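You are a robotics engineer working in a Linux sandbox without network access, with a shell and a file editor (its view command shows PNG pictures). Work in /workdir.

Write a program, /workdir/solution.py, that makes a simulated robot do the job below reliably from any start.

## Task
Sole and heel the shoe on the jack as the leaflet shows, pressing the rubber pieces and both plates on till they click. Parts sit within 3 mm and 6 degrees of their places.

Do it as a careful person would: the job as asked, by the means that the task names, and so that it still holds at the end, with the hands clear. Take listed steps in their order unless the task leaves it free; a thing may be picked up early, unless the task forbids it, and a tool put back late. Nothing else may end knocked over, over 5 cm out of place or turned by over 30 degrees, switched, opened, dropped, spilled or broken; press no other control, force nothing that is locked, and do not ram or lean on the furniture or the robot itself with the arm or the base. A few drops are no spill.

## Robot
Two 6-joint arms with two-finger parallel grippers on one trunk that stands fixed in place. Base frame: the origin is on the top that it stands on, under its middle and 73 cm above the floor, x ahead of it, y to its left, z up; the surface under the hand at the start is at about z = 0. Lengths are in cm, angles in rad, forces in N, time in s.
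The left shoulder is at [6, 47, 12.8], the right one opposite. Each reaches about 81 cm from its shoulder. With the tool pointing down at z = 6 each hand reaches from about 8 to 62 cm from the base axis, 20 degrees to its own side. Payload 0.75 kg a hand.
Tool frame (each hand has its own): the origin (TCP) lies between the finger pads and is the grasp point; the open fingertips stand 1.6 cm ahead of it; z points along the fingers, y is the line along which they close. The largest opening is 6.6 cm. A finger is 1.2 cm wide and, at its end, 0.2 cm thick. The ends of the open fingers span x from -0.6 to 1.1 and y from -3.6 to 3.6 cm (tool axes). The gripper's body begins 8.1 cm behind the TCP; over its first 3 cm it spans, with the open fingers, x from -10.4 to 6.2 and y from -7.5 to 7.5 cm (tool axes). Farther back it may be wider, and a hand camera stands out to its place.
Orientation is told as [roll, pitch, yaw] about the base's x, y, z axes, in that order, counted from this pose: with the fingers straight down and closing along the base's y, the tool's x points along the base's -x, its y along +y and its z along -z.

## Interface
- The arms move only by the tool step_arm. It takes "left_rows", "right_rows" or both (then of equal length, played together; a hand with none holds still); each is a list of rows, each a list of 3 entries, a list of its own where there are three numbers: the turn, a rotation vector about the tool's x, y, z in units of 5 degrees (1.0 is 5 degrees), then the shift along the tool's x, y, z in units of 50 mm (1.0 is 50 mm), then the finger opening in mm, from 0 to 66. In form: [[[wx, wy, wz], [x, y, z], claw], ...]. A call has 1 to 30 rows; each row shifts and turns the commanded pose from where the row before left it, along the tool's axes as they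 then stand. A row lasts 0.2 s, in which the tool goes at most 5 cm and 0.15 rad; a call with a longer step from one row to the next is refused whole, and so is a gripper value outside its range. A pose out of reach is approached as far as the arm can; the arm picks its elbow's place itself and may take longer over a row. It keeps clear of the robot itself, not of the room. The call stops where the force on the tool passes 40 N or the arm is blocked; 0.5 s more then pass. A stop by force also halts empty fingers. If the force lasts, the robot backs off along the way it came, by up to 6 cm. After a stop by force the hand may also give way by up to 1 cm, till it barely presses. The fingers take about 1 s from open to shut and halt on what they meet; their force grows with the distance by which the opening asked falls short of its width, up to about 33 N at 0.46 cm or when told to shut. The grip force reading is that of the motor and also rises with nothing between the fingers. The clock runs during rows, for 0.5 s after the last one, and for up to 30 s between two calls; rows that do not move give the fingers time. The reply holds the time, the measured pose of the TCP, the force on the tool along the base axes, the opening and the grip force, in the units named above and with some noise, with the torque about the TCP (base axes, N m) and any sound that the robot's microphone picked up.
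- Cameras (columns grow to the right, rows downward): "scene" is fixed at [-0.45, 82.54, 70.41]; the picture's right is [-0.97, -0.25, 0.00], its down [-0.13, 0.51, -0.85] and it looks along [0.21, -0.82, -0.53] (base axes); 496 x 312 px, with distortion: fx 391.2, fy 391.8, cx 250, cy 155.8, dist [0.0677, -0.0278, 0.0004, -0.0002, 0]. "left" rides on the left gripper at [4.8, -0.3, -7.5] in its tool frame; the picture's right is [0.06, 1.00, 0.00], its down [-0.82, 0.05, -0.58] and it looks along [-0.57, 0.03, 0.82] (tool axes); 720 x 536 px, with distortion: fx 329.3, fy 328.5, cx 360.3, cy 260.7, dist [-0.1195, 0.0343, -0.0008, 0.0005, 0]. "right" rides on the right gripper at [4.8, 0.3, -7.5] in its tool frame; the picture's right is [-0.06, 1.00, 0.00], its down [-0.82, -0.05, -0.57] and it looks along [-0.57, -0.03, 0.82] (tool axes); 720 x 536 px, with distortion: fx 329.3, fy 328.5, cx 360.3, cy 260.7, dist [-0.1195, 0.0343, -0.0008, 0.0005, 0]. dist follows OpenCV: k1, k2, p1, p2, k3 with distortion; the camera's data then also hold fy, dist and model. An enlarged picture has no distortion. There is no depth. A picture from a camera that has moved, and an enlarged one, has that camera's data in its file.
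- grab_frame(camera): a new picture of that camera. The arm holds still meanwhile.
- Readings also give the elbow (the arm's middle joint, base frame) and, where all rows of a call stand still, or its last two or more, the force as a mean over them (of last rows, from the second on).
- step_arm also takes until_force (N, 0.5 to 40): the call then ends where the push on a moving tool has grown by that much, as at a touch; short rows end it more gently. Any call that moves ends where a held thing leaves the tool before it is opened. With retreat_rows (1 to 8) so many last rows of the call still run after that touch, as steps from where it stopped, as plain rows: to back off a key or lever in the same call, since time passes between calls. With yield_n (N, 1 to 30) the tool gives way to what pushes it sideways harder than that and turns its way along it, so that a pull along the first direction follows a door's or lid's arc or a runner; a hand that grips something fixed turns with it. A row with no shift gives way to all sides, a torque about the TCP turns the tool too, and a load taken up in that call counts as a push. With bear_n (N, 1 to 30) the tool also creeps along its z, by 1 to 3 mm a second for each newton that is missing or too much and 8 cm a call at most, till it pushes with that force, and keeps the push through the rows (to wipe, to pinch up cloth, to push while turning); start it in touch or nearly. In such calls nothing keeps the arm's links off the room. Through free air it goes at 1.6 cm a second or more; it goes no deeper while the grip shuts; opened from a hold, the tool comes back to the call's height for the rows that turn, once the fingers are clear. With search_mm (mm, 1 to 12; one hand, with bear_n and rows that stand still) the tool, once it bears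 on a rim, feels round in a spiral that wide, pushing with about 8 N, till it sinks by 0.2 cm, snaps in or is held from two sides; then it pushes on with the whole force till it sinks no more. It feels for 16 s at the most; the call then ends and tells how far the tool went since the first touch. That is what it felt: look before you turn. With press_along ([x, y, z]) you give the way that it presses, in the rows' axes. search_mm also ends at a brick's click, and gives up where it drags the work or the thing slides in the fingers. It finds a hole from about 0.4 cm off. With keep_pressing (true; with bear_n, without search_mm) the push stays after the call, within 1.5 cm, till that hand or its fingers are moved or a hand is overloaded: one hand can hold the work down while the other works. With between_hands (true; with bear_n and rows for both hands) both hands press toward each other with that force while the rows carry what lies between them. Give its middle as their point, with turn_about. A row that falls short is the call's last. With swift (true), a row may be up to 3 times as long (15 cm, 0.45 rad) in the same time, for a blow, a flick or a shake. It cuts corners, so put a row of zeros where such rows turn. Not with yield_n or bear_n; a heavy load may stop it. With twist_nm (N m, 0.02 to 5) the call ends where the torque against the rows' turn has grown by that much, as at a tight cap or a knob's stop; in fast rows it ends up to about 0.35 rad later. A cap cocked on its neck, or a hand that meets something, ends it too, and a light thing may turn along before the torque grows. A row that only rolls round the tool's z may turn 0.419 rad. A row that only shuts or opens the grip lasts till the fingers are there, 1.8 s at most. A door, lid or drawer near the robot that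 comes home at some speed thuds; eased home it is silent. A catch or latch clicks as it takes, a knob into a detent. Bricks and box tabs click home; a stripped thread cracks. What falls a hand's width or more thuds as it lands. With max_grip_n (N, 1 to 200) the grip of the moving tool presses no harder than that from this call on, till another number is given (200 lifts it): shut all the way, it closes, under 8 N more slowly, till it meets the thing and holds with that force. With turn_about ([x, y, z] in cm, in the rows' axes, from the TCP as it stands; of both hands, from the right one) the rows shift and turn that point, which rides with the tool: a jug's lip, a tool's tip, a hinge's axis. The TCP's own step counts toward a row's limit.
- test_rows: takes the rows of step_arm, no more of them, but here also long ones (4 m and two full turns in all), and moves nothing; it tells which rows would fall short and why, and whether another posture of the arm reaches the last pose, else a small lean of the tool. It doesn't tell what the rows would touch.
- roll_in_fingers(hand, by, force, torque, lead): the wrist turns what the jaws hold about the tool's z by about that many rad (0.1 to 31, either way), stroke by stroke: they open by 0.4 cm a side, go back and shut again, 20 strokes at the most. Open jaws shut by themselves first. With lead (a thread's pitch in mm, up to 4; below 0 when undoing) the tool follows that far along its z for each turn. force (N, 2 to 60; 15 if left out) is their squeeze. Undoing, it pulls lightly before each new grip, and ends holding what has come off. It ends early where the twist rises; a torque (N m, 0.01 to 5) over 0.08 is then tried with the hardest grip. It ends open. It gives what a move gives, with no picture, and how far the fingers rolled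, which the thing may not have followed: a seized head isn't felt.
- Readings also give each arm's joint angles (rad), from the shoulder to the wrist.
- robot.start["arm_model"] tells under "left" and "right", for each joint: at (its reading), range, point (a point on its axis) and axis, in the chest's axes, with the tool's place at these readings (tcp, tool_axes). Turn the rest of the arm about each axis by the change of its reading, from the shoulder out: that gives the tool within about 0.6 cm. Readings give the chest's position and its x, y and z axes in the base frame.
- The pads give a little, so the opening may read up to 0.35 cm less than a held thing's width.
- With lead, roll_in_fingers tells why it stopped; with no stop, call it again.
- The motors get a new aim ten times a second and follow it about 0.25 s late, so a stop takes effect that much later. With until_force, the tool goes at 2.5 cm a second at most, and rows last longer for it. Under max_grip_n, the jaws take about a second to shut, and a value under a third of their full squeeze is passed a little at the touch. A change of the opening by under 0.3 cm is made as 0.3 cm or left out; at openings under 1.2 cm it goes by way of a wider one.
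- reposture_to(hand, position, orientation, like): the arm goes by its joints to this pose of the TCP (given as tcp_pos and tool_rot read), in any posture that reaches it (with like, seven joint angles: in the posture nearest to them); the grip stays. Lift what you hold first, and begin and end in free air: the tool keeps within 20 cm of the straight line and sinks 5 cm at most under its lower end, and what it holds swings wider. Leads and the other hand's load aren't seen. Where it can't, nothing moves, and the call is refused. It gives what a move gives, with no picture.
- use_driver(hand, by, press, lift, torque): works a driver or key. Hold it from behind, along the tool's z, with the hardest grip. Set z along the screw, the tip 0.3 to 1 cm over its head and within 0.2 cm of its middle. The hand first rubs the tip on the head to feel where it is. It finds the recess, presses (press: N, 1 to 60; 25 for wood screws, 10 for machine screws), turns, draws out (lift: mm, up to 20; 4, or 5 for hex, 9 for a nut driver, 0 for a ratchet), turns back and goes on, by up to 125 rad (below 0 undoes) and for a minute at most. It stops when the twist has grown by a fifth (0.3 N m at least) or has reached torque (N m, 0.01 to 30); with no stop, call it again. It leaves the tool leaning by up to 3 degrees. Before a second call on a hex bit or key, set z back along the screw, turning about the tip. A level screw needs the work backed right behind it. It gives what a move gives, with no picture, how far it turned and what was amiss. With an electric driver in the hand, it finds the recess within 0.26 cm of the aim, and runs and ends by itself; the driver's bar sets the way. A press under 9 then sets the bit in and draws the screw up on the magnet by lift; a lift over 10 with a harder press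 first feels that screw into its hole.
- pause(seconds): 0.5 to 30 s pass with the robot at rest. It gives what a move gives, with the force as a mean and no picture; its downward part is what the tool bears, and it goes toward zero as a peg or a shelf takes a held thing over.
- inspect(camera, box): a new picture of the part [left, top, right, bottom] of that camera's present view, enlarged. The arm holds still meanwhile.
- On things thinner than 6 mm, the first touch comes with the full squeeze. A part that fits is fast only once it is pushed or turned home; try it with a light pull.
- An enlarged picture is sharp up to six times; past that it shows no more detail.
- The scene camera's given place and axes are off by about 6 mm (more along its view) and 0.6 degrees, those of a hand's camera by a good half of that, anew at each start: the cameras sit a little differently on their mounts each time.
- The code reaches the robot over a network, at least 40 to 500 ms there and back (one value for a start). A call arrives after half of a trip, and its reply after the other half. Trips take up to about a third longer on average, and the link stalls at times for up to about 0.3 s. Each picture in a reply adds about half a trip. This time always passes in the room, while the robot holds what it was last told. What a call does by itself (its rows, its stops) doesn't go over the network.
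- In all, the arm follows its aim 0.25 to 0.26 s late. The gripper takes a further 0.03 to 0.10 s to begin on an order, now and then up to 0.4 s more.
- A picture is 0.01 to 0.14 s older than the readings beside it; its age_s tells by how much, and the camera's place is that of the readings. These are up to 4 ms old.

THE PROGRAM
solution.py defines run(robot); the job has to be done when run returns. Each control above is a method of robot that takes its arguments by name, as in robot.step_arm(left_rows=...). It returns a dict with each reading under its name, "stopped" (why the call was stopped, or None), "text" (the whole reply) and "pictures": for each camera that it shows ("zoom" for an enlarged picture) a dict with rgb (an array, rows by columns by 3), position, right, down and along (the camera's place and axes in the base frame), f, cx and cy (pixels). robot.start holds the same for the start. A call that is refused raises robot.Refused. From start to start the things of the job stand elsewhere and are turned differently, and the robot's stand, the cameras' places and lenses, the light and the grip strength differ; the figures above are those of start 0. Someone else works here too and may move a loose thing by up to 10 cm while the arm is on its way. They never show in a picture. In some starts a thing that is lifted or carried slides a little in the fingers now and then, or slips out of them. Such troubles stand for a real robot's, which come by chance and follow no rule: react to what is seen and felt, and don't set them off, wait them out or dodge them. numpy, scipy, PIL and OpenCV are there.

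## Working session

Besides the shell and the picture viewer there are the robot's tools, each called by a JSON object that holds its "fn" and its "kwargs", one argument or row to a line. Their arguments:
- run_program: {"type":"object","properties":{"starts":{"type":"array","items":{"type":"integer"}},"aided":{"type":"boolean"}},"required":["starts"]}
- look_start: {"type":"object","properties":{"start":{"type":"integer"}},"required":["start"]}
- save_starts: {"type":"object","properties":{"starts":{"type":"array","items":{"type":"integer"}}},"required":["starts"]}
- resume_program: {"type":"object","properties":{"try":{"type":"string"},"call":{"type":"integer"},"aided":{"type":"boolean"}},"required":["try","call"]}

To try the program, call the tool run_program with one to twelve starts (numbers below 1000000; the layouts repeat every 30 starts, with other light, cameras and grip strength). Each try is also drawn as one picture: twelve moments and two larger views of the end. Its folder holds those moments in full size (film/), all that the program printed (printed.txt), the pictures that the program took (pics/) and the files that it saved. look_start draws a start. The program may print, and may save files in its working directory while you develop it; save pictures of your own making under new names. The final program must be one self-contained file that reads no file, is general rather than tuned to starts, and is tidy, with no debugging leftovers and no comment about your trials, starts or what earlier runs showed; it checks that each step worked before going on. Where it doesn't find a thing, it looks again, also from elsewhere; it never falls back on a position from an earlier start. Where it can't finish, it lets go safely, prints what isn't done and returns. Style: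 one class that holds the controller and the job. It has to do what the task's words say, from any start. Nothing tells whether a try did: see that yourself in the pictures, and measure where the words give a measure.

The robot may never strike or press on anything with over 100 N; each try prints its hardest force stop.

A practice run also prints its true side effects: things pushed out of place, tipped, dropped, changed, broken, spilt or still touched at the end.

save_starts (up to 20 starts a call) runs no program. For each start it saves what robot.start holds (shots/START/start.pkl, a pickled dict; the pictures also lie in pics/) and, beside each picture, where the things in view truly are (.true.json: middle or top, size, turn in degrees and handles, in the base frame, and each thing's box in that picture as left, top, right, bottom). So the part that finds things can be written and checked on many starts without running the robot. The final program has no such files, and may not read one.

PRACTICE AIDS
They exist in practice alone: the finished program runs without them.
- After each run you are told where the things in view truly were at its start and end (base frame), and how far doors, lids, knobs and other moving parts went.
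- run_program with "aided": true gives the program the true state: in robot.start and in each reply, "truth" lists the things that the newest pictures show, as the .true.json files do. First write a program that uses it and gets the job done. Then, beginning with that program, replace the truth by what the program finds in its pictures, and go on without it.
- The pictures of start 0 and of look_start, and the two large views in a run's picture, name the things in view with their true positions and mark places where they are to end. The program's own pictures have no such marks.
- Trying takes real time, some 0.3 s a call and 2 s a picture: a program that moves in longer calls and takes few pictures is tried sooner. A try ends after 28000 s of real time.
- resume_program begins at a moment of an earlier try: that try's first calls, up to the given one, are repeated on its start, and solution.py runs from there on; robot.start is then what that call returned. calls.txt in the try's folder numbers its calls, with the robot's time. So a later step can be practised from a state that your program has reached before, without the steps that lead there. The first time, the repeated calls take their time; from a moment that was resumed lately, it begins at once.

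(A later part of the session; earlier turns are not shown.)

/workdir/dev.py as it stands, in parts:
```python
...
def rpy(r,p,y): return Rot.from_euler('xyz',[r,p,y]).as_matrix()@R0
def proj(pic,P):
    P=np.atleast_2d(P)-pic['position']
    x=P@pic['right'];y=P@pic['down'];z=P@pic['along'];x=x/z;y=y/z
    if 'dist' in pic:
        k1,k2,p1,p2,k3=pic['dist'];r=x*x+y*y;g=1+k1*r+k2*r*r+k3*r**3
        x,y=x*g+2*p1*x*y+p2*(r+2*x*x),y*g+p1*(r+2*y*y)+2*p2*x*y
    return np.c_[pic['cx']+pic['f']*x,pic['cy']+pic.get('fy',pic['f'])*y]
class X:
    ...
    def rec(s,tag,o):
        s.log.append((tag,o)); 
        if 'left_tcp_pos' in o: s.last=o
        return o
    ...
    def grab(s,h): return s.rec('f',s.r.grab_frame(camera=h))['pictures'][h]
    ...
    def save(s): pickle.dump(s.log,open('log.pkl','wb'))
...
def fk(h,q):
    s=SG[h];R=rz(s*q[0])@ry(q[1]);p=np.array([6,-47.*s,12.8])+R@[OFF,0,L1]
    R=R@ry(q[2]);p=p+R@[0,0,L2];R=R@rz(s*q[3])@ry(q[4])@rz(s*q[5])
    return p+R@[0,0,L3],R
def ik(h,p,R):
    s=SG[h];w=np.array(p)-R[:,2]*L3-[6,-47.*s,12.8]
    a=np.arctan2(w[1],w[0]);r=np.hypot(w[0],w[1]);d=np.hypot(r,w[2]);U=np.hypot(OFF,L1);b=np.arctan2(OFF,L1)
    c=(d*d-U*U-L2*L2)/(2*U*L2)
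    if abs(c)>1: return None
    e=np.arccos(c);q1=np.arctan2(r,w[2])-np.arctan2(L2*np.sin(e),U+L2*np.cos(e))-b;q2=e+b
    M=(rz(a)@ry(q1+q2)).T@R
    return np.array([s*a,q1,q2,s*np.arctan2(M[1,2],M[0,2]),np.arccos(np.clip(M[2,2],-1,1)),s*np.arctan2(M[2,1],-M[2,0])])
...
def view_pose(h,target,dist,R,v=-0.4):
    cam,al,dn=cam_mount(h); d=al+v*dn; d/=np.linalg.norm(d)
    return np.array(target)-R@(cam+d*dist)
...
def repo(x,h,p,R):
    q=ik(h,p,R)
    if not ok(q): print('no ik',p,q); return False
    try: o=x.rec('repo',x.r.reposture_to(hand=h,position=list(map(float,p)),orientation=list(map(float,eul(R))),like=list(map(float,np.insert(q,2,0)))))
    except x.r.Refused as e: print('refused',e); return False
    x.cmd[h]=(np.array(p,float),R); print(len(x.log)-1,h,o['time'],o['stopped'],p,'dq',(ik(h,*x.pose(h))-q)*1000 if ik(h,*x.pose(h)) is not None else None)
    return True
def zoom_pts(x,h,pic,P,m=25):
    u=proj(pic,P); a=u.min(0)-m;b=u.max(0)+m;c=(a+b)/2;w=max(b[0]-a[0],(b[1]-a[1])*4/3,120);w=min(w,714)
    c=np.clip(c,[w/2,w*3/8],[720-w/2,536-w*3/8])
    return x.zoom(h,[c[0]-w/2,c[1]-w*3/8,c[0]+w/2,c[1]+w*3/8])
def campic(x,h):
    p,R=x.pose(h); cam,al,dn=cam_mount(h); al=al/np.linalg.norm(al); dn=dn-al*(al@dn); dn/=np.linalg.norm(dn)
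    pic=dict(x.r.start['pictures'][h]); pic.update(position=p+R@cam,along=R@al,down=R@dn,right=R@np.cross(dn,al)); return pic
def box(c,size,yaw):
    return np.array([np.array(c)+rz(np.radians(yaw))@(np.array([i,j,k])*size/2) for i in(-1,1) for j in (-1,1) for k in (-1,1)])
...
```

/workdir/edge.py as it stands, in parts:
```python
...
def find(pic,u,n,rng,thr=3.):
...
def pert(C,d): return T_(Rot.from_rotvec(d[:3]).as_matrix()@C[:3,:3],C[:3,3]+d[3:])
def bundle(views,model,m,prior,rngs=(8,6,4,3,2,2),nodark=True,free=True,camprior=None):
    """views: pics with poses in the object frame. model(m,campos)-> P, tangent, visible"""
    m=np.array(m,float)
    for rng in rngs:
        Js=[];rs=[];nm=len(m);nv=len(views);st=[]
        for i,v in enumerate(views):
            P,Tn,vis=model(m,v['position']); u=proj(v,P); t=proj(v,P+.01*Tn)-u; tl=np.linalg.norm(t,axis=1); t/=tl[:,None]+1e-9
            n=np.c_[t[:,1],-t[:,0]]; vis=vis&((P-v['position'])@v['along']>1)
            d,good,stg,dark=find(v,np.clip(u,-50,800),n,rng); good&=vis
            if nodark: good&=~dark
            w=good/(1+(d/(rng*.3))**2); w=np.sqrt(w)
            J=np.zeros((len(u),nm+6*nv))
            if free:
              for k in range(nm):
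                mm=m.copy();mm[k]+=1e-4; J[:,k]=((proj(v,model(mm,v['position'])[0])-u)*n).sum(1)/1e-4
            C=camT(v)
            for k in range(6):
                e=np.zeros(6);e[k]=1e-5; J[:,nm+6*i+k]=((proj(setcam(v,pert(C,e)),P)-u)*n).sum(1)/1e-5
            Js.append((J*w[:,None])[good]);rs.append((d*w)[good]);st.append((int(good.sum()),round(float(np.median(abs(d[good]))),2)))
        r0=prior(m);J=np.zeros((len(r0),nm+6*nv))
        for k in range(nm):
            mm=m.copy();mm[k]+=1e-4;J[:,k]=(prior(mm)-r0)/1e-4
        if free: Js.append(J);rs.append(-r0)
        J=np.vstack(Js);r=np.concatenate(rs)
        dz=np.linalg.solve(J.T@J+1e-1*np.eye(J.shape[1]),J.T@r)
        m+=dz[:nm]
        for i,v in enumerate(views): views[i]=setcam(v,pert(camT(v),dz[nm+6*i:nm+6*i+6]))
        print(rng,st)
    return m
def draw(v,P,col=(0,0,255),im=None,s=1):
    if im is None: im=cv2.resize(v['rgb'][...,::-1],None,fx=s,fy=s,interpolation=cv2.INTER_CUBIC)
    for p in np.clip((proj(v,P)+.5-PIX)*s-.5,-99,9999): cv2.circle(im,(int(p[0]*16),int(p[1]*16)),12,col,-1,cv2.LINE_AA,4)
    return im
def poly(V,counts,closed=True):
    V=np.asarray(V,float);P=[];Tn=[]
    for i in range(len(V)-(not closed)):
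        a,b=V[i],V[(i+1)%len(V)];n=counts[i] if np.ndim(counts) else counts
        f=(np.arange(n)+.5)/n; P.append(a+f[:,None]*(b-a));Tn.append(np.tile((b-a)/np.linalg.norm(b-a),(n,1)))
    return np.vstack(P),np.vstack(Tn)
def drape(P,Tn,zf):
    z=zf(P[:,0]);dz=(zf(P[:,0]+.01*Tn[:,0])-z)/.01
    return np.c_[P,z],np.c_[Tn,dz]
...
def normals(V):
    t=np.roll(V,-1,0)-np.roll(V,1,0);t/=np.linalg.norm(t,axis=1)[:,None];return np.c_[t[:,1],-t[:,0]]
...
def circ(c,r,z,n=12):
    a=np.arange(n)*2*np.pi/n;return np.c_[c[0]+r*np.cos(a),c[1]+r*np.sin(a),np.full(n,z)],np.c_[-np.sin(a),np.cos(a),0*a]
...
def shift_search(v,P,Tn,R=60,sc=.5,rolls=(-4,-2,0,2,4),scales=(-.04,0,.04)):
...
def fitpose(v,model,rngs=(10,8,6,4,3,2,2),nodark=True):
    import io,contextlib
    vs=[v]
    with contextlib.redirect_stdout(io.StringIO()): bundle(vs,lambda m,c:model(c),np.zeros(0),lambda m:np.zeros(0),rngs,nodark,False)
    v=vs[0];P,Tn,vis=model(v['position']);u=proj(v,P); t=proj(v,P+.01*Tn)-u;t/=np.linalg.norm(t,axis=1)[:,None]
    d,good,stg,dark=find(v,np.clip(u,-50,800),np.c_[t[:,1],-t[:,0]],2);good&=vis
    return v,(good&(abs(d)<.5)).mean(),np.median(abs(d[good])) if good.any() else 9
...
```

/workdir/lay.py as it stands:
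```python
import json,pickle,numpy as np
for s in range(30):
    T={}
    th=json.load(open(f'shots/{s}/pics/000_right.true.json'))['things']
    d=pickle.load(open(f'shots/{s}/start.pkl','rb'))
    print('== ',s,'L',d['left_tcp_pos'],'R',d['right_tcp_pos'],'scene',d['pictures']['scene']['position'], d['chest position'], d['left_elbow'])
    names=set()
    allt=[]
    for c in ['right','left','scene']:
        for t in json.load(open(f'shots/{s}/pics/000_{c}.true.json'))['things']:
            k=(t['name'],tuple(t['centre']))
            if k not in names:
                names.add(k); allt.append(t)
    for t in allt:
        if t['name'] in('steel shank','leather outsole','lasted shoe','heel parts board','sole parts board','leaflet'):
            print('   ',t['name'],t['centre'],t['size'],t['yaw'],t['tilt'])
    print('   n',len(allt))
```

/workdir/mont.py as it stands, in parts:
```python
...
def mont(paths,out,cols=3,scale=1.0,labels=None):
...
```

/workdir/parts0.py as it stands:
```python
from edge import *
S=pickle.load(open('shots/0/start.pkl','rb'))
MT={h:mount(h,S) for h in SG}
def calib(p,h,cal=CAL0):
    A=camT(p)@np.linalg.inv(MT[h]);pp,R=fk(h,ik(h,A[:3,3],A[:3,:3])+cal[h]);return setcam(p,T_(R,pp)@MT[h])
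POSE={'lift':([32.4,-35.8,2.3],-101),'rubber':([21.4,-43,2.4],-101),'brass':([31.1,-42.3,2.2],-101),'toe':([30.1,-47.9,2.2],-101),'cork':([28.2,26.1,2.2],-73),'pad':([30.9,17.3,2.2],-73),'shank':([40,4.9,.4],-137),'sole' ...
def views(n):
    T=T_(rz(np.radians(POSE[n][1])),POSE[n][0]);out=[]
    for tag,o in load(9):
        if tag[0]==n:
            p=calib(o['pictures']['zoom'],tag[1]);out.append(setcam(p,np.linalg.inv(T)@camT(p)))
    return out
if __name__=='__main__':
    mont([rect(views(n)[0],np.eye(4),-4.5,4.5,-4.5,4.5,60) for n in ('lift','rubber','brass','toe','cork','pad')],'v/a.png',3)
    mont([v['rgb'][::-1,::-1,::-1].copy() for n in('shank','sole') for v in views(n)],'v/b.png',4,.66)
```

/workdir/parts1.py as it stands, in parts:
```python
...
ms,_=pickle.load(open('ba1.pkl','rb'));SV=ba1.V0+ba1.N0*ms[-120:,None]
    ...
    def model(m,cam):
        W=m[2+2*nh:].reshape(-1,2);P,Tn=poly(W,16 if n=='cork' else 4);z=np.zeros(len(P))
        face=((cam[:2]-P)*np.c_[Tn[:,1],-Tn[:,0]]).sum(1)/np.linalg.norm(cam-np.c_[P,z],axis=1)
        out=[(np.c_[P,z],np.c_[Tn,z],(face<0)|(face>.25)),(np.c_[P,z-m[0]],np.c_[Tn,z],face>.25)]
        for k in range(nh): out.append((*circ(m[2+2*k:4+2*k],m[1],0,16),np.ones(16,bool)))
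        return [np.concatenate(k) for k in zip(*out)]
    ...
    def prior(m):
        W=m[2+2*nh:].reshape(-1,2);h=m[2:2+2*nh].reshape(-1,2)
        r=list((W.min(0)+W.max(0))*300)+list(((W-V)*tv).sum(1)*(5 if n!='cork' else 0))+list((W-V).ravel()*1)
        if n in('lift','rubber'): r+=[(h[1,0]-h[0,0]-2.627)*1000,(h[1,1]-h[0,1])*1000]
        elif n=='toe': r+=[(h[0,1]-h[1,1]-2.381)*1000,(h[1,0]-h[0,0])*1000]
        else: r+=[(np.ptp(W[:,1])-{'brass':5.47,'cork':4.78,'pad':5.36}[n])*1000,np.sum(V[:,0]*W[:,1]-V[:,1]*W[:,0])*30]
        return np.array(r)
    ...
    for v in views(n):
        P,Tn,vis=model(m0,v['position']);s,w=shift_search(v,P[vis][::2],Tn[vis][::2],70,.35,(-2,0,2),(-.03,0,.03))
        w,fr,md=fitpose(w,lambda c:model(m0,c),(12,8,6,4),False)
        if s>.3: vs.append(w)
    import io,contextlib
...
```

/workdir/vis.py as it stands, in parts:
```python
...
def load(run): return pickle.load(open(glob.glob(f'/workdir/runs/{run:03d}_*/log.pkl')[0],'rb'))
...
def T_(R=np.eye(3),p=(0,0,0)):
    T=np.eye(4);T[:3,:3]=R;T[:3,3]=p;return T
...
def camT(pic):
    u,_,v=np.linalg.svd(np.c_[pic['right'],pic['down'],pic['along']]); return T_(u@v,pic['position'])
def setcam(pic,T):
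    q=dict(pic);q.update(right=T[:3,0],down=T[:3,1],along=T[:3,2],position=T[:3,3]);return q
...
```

View /workdir/v/a.png

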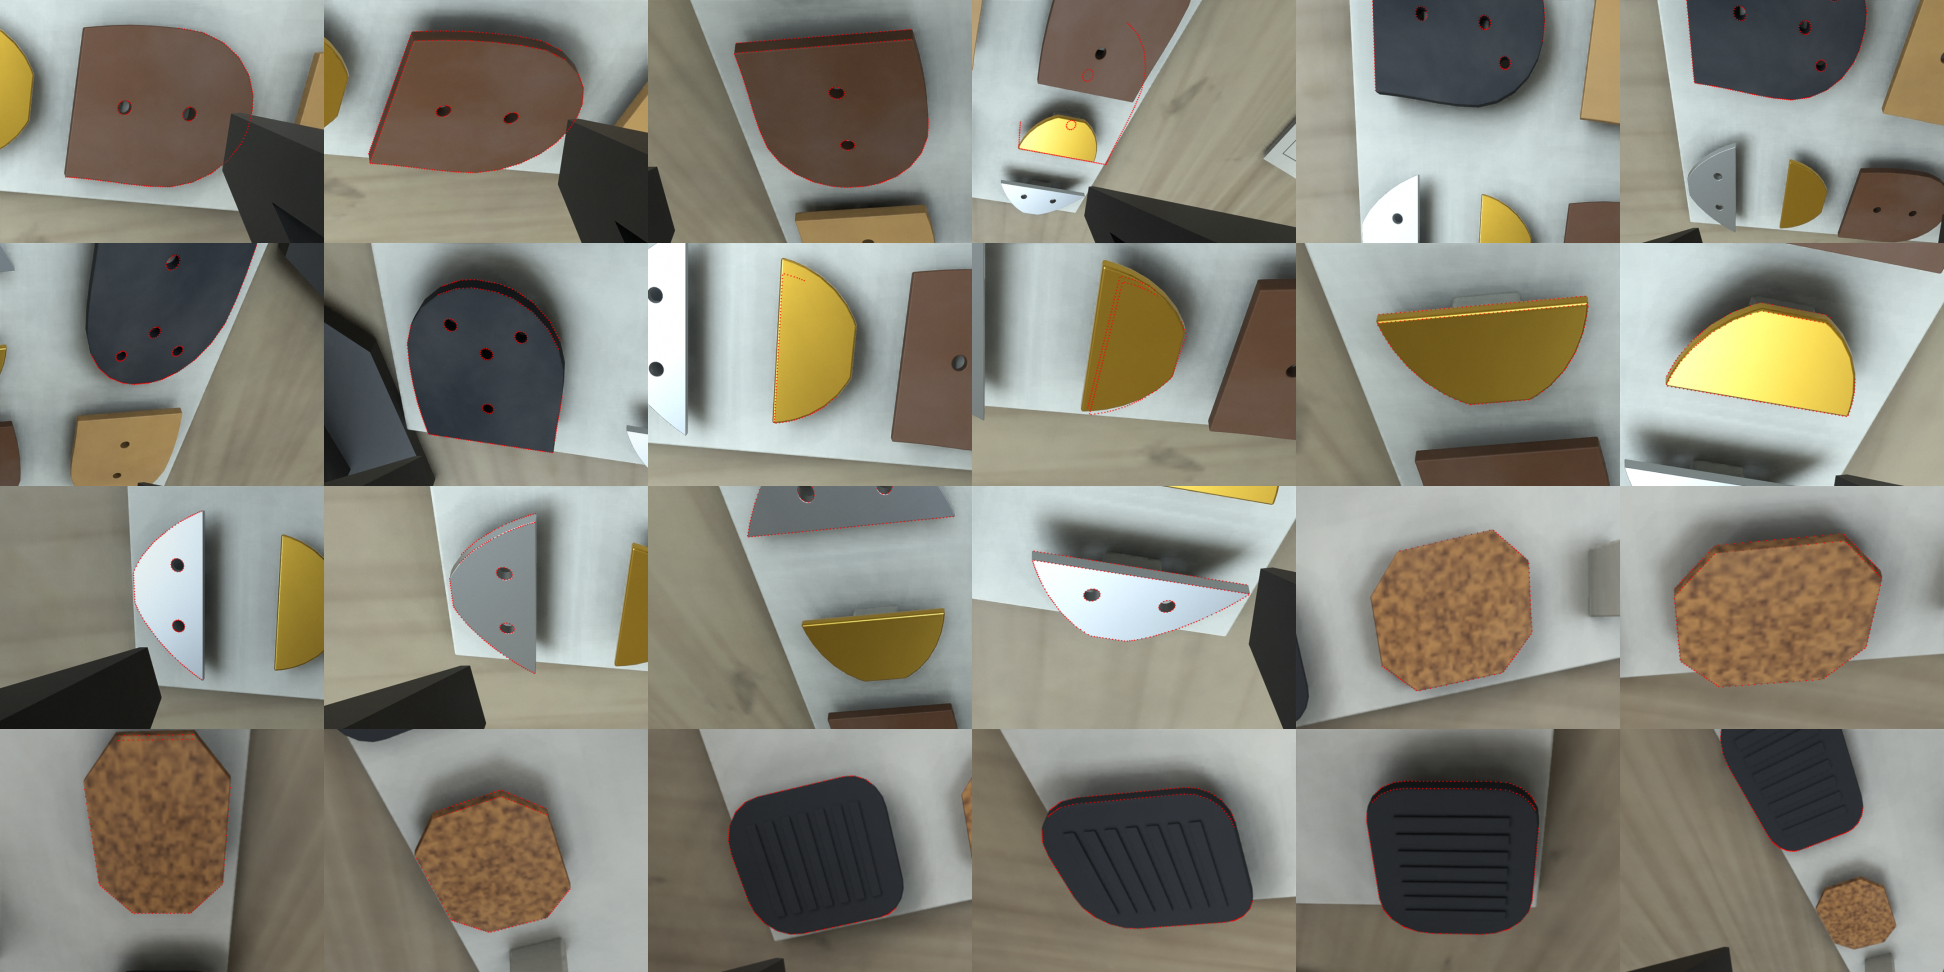

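```bash
cd /workdir; python3 - <<'E'
import re
s=open('edge.py').read()
s=s.replace("""        r0=prior(m);""","""            if 'R0' in v:
                J=np.zeros((3,nm+6*nv));k=1/np.radians(v.get('sR',.3))*.5;J[:,nm+6*i:nm+6*i+3]=np.eye(3)*k
                Js.append(J);rs.append(k*Rot.from_matrix(v['R0']@camT(v)[:3,:3].T).as_rotvec())
        r0=prior(m);""")
open('edge.py','w').write(s)
s=open('parts1.py').read()
s=s.replace("P,Tn,vis=model(m0,v['position']);s,w","v['R0']=camT(v)[:3,:3];v['sR']=.15;P,Tn,vis=model(m0,v['position']);s,w").replace("70,.35,","45,.35,").replace("if s>.3: vs.append(w)","w['sR']=.6\n        if s>.3 and md<.8 and fr>.15: vs.append(w)")
open('parts1.py','w').write(s)
E
python3 parts1.py
cat > parts2.py <<'E'
from parts1 import *
import io,contextlib
KX=ba1.KX;ZS=ms[22:22+len(KX)]-13.35
NS=normals(SV)
def smodel(m,cam):
    zf=lambda x:np.interp(x,KX,ZS)*m[2]
    P,Tn=drape(*poly(SV+NS*m[-120:,None],2),zf)
    face=((cam[:2]-P[:,:2])*np.c_[Tn[:,1],-Tn[:,0]]).sum(1)/np.linalg.norm(cam-P,axis=1)*np.sign(np.sum(SV[:,0]*np.roll(SV[:,1],-1)-SV[:,1]*np.roll(SV[:,0],-1)))
    out=[(P,Tn,(face<0)|(face>.25)),(P-[0,0,m[0]],Tn,face>.25)]
    for k in range(6):
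        c=m[3+2*k:5+2*k];out.append((*circ(c,m[1],zf(c[0]),12),np.ones(12,bool)))
    return [np.concatenate(k) for k in zip(*out)]
s0=np.r_[.5,.25,1,-9.995,0.008,-7.368,.008,10.6,.748,10.61,-1.633,4,0,7.7,0,np.zeros(120)]
def sprior(m): return np.r_[(m[3:7]-s0[3:7])*[300,300,10,10],(m[7]+m[9]-21.21)*300,(m[8]+m[10]+.885)*300,m[-120:]*5,np.diff(m[-120:])*30,(m[2]-1)*30]
vs=[]
for v in views('sole'):
    v=setcam(v,T_(p=[0,0,1.15-.5])@T_(ry(np.radians(-7)))@camT(v));v['R0']=camT(v)[:3,:3];v['sR']=2
    P,Tn,vis=smodel(s0,v['position']);s,w=shift_search(v,P[vis][::2],Tn[vis][::2],45,.35,(-2,0,2),(-.04,0,.04))
    w,fr,md=fitpose(w,lambda c:smodel(s0,c),(16,12,12,8,8,6,4),False);print(s,fr,md);vs.append(w)
with contextlib.redirect_stdout(io.StringIO()) as f: m=bundle(vs,smodel,s0,sprior,(8,6,4,4,3,3,2),False)
print(f.getvalue().split('\n')[-2]);print(m[:15],m[-120::4])
pickle.dump(m,open('sole.pkl','wb'))
ims=[]
for v in vs[:4]:
    P,Tn,vis=smodel(m,v['position']);ims.append(draw(v,P[vis]))
# shank
HX=np.arange(-4.4,4.41,.4)
def kmodel(m,cam):
    th,L,w,c=m[:4];zf=lambda x:np.interp(x,HX,m[4:])
    V=np.array([(-L,w-c),(-L,c-w),(c-L,-w),(L-c,-w),(L,c-w),(L,w-c),(L-c,w),(c-L,w)])
    P,Tn=drape(*poly(V,[8,3,60,3,8,3,60,3]),zf)
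    face=((cam[:2]-P[:,:2])*np.c_[Tn[:,1],-Tn[:,0]]).sum(1)/np.linalg.norm(cam-P,axis=1)
    return [np.concatenate(k) for k in zip((P,Tn,(face<0)|(face>.25)),(P-[0,0,th],Tn,face>.25))]
k0=np.r_[.3,4.4,.7,.3,np.interp(HX-1.87,KX,ZS)-.9+.15]
def kprior(m): return np.r_[(m[1]-4.4)*300,(m[4]-k0[4])*300,(m[-1]-k0[-1])*300,np.diff(m[4:],2)*10]
vs=[]
for v in views('shank'):
    v=setcam(v,T_(ry(np.radians(-14)))@camT(v));v['R0']=camT(v)[:3,:3];v['sR']=.5
    P,Tn,vis=kmodel(k0,v['position']);s,w=shift_search(v,P[vis][::2],Tn[vis][::2],45,.35,(-2,0,2),(-.04,0,.04))
    w,fr,md=fitpose(w,lambda c:kmodel(k0,c),(12,8,8,6,4),False);print(s,fr,md);vs.append(w)
with contextlib.redirect_stdout(io.StringIO()) as f: m=bundle(vs,kmodel,k0,kprior,(8,6,4,4,3,3,2),False)
print(f.getvalue().split('\n')[-2]);print(m[:4],'\n',m[4:],'\n',m[4:]-k0[4:],'\n',m[4:]+m[4:][::-1])
pickle.dump(m,open('shank.pkl','wb'))
for v in vs[:4]:
    P,Tn,vis=kmodel(m,v['position']);ims.append(draw(v,P[vis]))
mont(ims,'v/a.png',4,.66)
E
python3 parts2.py
```

```text
lift 3 [(140, 0.07), (253, 0.21), (268, 0.17), (117, 0.06), (160, 0.07)]
[ 0.451  0.274 -1.1   -0.003  1.527 -0.003] [-3.6   -3.085] [3.6   3.085]
rubber 3 [(171, 0.08), (164, 0.13), (284, 0.08), (307, 0.08)]
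[ 0.564  0.238 -1.057 -0.005  1.57  -0.005 -2.006  1.294 -2.009 -1.302] [-3.552 -3.067] [3.553 3.067]
brass 3 [(92, 0.08), (168, 0.14), (152, 0.25)]
[0.369 0.25 ] [-1.323 -2.735] [1.323 2.735]
toe 3 [(120, 0.14), (146, 0.28), (91, 0.09), (240, 0.08)]
[ 0.402  0.246 -0.369  1.094 -0.369 -1.287] [-1.352 -3.34 ] [1.352 3.34 ]
cork 3 [(96, 0.1), (176, 0.17), (101, 0.24), (128, 0.13)]
[0.32 0.25] [-2.888 -2.39 ] [2.888 2.39 ]
pad 3 [(144, 0.1), (218, 0.13), (224, 0.13)]
[0.323 0.25 ] [-3.302 -2.68 ] [3.302 2.68 ]
0.682145 0.4782608695652174 0.13939796388149261
0.6119482 0.5670289855072463 0.11997511237859726
0.553338 0.391304347826087 0.3579651713371277
0.5625711 0.3695652173913043 0.09327134490013123
0.5683332 0.07971014492753623 0.796483188867569
2 [(303, 0.09), (349, 0.12), (344, 0.23), (239, 0.07), (210, 0.22)]
[ 0.495  0.218  0.958 -9.995  0.008 -7.371  0.002 10.607  0.756 10.603 -1.64   3.939  0.004  7.718 -0.037] [ 0.01   0.006 -0.004 -0.002  0.002  0.004  0.004  0.008  0.001  0.009  0.012  0.02   0.016 -0.009 -0.01  -0.018 -0.03  -0.02  -0.009 -0.     0.005  0.008  0.007 -0.
  0.    -0.004  0.003  0.004  0.007  0.004]
0.835269 0.23986486486486486 0.10477526485919952
0.7671171 0.36824324324324326 0.4690001169219613
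0.68271905 0.2702702702702703 0.6675534248352051
0.82311106 0.5878378378378378 0.24246889352798462
0.775899 0.5472972972972973 0.32593101263046265
2 [(77, 0.1), (208, 0.17), (214, 0.37), (219, 0.28), (216, 0.14)]
[0.275 4.4   0.682 0.29 ] 
 [-0.749 -0.767 -0.771 -0.747 -0.683 -0.627 -0.549 -0.405 -0.271 -0.135  0.     0.138  0.274  0.411  0.547  0.681  0.825  0.91   0.961  1.026  1.053  1.052  1.055] 
 [-0.    -0.019 -0.022 -0.027 -0.015 -0.02  -0.026 -0.011 -0.014 -0.015 -0.016 -0.015 -0.016 -0.016 -0.016 -0.018  0.002 -0.008 -0.013 -0.003 -0.002 -0.006  0.   ] 
 [0.306 0.285 0.282 0.279 0.278 0.282 0.276 0.276 0.276 0.276 0.274 0.277 0.274 0.276 0.276 0.276 0.276 0.282 0.278 0.279 0.282 0.285 0.306]
```

View /workdir/v/a.png

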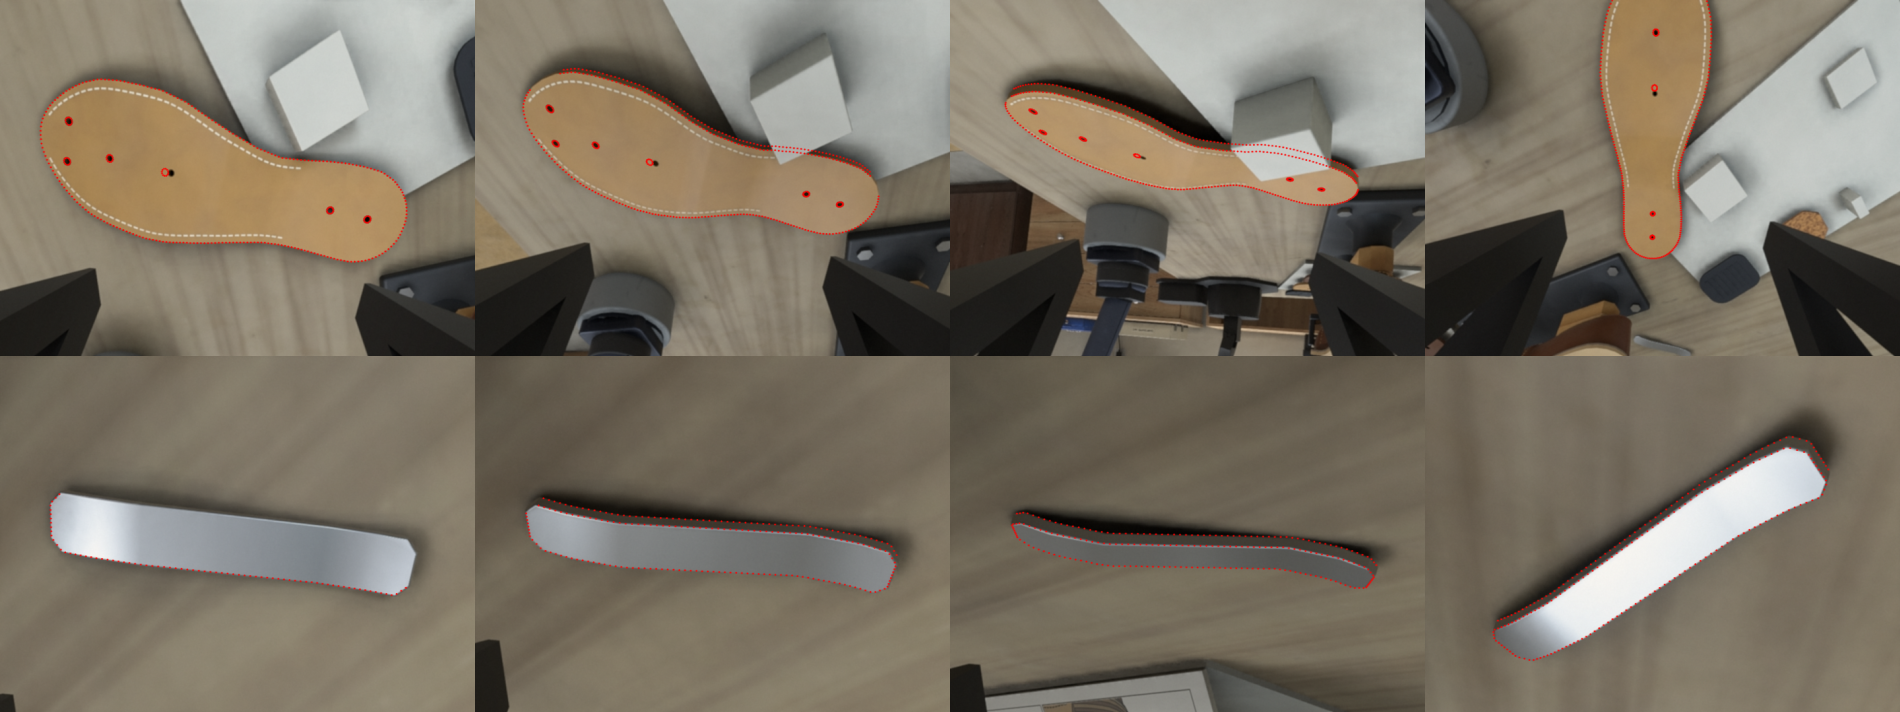

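```bash
cd /workdir; sed -i 's/-1.633,4,0,7.7,0/-1.633,3.55,0,7.7,0/; s/for v in views(.sole.):/for v in views("sole")[:4]:/' parts2.py; python3 parts2.py | sed -n 5,7p
python3 -c "
from edge import *
ims=[o['pictures'][t[1]]['rgb'][...,::-1] for t,o in load(9) if t[0]=='finger' and t[1]=='right']
g=lambda i:(255*(i/255.)**.5).astype(np.uint8)
mont([g(i[150:]) for i in ims],'v/a.png',2,1.3)
"
```

```text
2 [(312, 0.09), (359, 0.12), (353, 0.22), (248, 0.07)]
[ 0.496  0.213  0.963 -9.995  0.008 -7.367  0.001 10.606  0.755 10.604 -1.64   3.534 -0.028  7.722 -0.041] [ 0.014  0.01  -0.002  0.     0.004  0.006  0.006  0.01   0.001  0.008  0.013  0.02   0.017 -0.01  -0.007 -0.02  -0.026 -0.021 -0.013 -0.005 -0.001  0.002  0.003 -0.003
 -0.002 -0.004  0.005  0.007  0.01   0.013]
```

View /workdir/v/a.png

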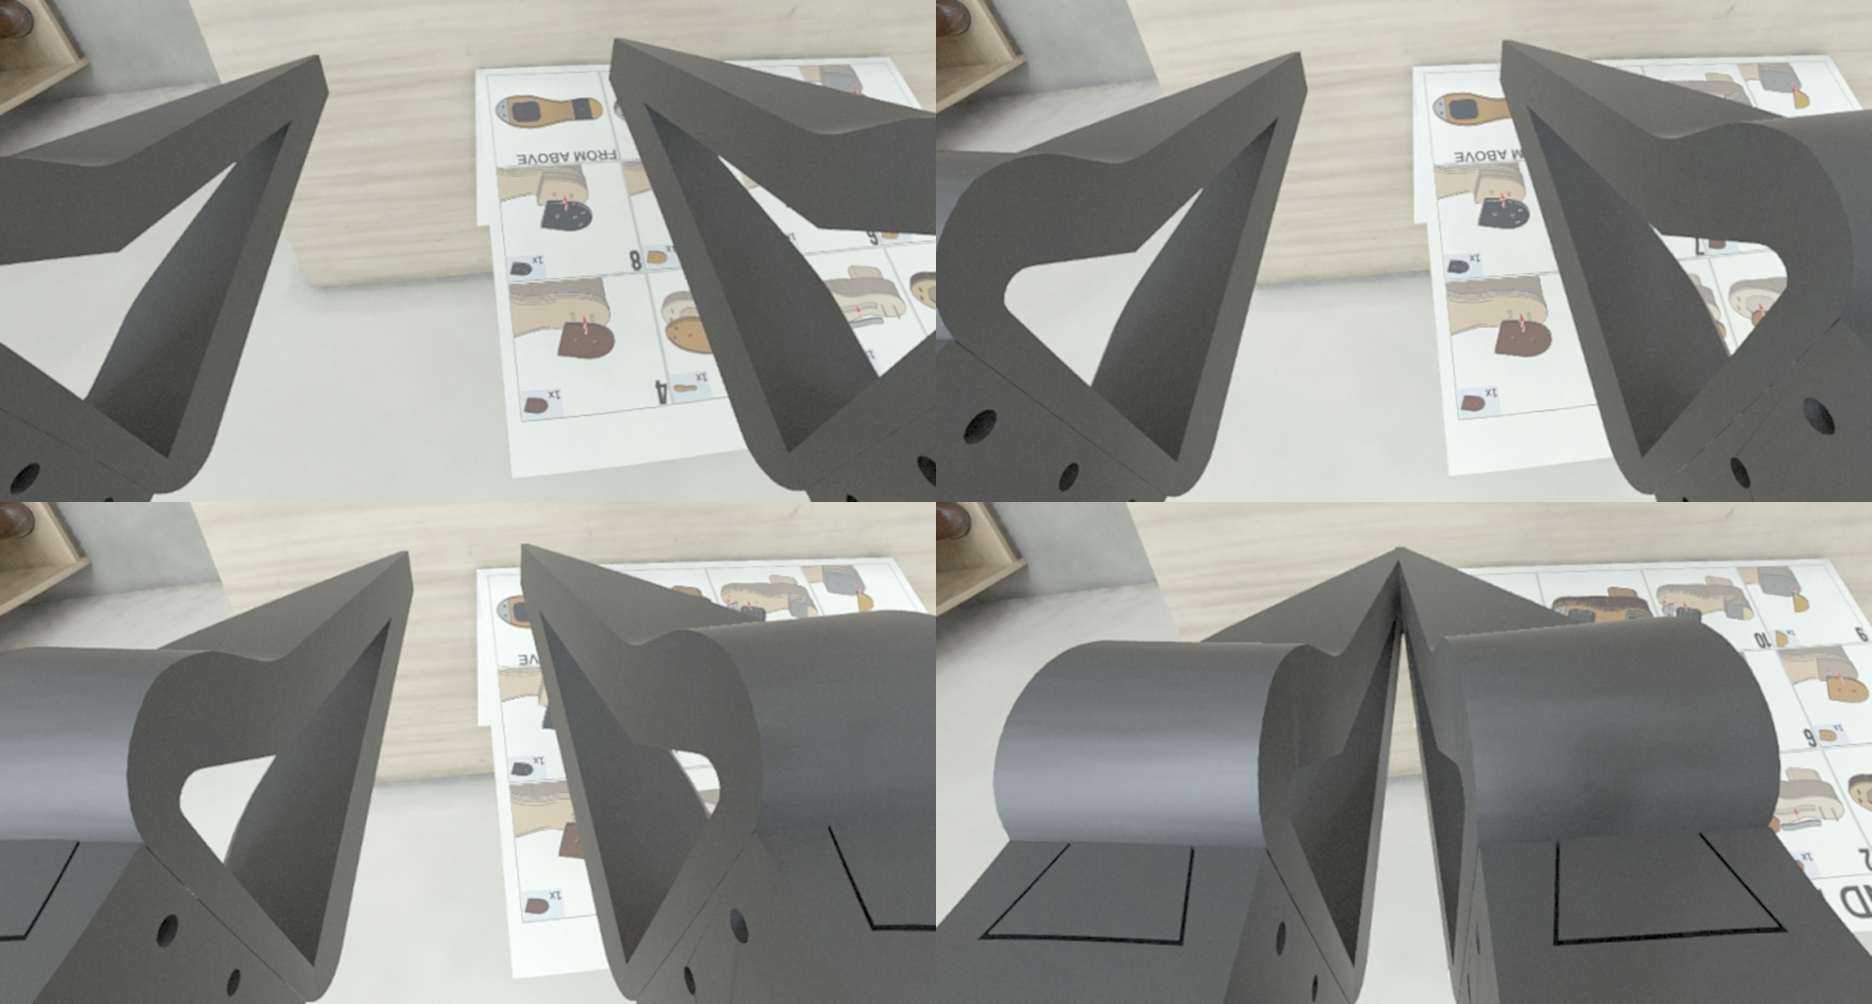

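```bash
cd /workdir; cat > fing.py <<'E'
from edge import *
def nominal(h):
    s=SG[h];R=np.array([[-.06*s,-.8165,-.5743],[.998,-.0495*s,-.0345*s],[0,-.5752,.818]]);u,_,v=np.linalg.svd(R);return T_(u@v,[4.8,.3*s,-7.47])
def fmodel(m,op):
    xa,xb,za,zb,t,xc,yc,xd,yd,y0=m
    segs=[((xa,y0,za),(xb,y0,zb),8),((xb,y0,zb),(xc,yc,-3),30),((xa,t,za),(xd,yd,-1),30),((xa,y0,za),(xa,t,za),2)]
    P=[];Tn=[]
    for s in(-1,1):
        for a,b,n in segs:
            p,t_=poly([a,b],n,False);P.append((p+[0,op/2,0])*[1,s,1]);Tn.append(t_*[1,s,1])
    return np.vstack(P),np.vstack(Tn)
if __name__=='__main__':
    obs=[(t[1],o['pictures'][t[1]],op) for (t,o),op in zip([a for a in load(9) if a[0][0]=='finger'],[6.6,6.6,4.5,4.5,2.5,2.5])]
    # init from picked points
    v=setcam(obs[0][1] if obs[0][0]=='right' else obs[1][1],nominal('right'))
    z=np.r_[.6,-.6,1.6,1.6,.2,-2,.15,1.6,1.6,0,np.zeros(12)]
    pk={6.6:[(319,54),(328,94),(213,450),(60,158),(616,39),(609,78),(750,445),(890,108)],2.5:[(408,49),(413,86),(333,473),(160,145),(522,42),(521,79),(612,468),(740,114)]}
    def r0(z):
        xa,xb,za,zb,t,xc,yc,xd,yd,y0=z[:10];w=setcam(v,pert(nominal('right'),z[16:22]));r=[]
        for op,pts in pk.items():
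            U=np.array(pts)/1.3+[0,150]
            for k,s in enumerate((-1,1)):
                u=proj(w,(np.array([(xa,y0,za),(xb,y0,zb),(xc,yc,-3),(xa,t,za),(xd,yd,-1)])+[0,op/2,0])*[1,s,1]);q=U[4*k:4*k+4]
                cr=lambda a,b,c:((b-a)[0]*(c-a)[1]-(b-a)[1]*(c-a)[0])/np.linalg.norm(b-a)
                r+=[*(u[0]-q[0]),*(u[1]-q[1]),cr(u[1],u[2],q[2]),cr(u[3],u[4],q[3])]
        return np.r_[r,(za+zb-3.2)*100,(xa+xb)*100,z[16:19]*200,z[19:22],(t-.2)*100,z[10:16]]
    z=least_squares(r0,z).x;print(z);z[10:16]=0
    H={'left':10,'right':16}
    for rng in (14,10,8,6,4,3,2,2):
        M=[]
        for h,p,op in obs:
            w=setcam(p,pert(nominal(h),z[H[h]:H[h]+6]));P,Tn=fmodel(z[:10],op);u=proj(w,P);t=proj(w,P+.01*Tn)-u;t/=np.linalg.norm(t,axis=1)[:,None];n=np.c_[t[:,1],-t[:,0]]
            d,g,s,dk=find(p,u,n,rng,8);M.append((u+d[:,None]*n,n,g))
        def r1(z):
            r=[]
            for (h,p,op),(q,n,g) in zip(obs,M):
                w=setcam(p,pert(nominal(h),z[H[h]:H[h]+6]));r+=list(((proj(w,fmodel(z[:10],op)[0])-q)*n).sum(1)[g])
            return np.r_[r,(z[2]+z[3]-3.2)*30,(z[0]+z[1])*30,z[10:13]*30,z[16:19]*30]
        s=least_squares(r1,z,loss='soft_l1',f_scale=.5);z=s.x
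    print(z[:10],'\n',z[10:].reshape(2,6),np.median(abs(s.fun)))
    m=z[:10];A=[]
    for s in range(30):
        d=pickle.load(open(f'shots/{s}/start.pkl','rb'))
        for h in SG:
            w=setcam(d['pictures'][h],nominal(h));P,Tn=fmodel(m,6.6)
            w['R0']=nominal(h)[:3,:3];w['sR']=.3
            w,fr,md=fitpose(w,lambda c:(P,Tn,np.ones(len(P),bool)),(20,14,10,8,6,4,3,2),False)
            C=camT(w);A.append(np.r_[np.degrees(Rot.from_matrix(C[:3,:3]@nominal(h)[:3,:3].T).as_rotvec()),C[:3,3]-nominal(h)[:3,3],fr,md,w['f'],w['cx'],w['cy']])
    A=np.array(A);print(A[:8]);g=A[:,6]>.6;print(g.sum(),A[g].mean(0),A[g].std(0))
E
python3 fing.py
```

```text
[ 0.479 -0.479  1.593  1.607  0.2   -2.3    0.519  0.63   2.267  0.017  0.    -0.     0.     0.    -0.     0.     0.013 -0.     0.005 -0.719  0.153  0.15 ]
[ 0.496 -0.496  1.603  1.597  0.165 -2.156  0.46   1.013  1.325 -0.004] 
 [[-0.01   0.002 -0.003 -0.177 -0.108 -0.074]
 [ 0.011 -0.002  0.002 -0.7    0.135  0.152]] 0.0907448192018063
[[ -0.559   0.106  -0.174  -0.176  -0.11   -0.074   0.979   0.064 329.3   360.3   260.7  ]
 [ -1.218  -2.549  -1.03   -0.155  -0.35    0.485   0.321   0.415 329.3   360.3   260.7  ]
 [  0.387  -0.538   2.488  -0.556   0.331   0.597   0.586   0.168 329.3   360.3   260.7  ]
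 [  0.475  -0.25    0.334  -0.12   -0.009  -0.296   0.971   0.057 329.3   360.3   260.7  ]
 [  0.111   0.046  -0.154  -0.4     0.254   0.359   0.964   0.043 329.3   360.3   260.7  ]
 [  0.371   0.017   0.024  -0.084  -0.111  -0.126   0.986   0.066 329.3   360.3   260.7  ]
 [ -1.101  -1.606  -0.263  -0.26   -0.143   0.189   0.279   0.299 329.3   360.3   260.7  ]
 [  0.617   0.271  -0.061   0.295   0.306  -1.503   0.493   0.278 329.3   360.3   260.7  ]]
28 [ -0.076  -0.071  -0.168  -0.233  -0.058   0.055   0.914   0.082 329.3   360.3   260.7  ] [0.464 0.218 1.159 0.156 0.36  0.339 0.127 0.04  0.    0.    0.   ]
```

```bash
cd /workdir
cat > solution.py <<'E'
import sys; sys.path.insert(0,'/workdir')
from dev import *
def run(robot):
    x=X(robot); t0=time.time(); rng=np.random.default_rng(1)
    c=[t for t in robot.start['truth'] if t['name']=='lasted shoe'][0]['centre']
    shoe=box([c[0],c[1],14.5],[25,9,3.6],-90)
    try:
        repo(x,'left',np.array([30,40,28.]),rpy(0,0,0))
        h='right';R=rpy(0,-.35,.3);p=view_pose(h,[c[0],c[1],14.5],24,R,-.45)
        repo(x,h,p,R);q0=ik(h,p,R)
        for i in range(10):
            s=rng.choice([-1,1],6) if i>3 else np.array([1,-1,1,1,1,1])
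            d=rng.normal(size=6)*.02*(i>6)
            a=fk(h,q0+d-s*[.015,.05,.035,.03,.03,.03]);b=fk(h,q0+d)
            rows=x.rows(h,*a);x.cmd[h]=a;rows+=[[[0,0,0],[0,0,0],66]]+x.rows(h,*b,step=.6);x.cmd[h]=b
            o=x.rec('go',robot.step_arm(right_rows=rows))
            z=zoom_pts(x,h,campic(x,h),shoe,40); x.log[-1]=(('shoe',h,s,q0+d),x.log[-1][1])
        print(time.time()-t0)
        repo(x,'right',np.array([30,-14,30.]),rpy(0,-1.0,1.57))
        for yaw in (0,-1.57):
            repo(x,'left',np.array([30,22,24.]),rpy(0,0,yaw)); x.grab('right')
    finally: x.save()
E
```

```text
(no output)
```

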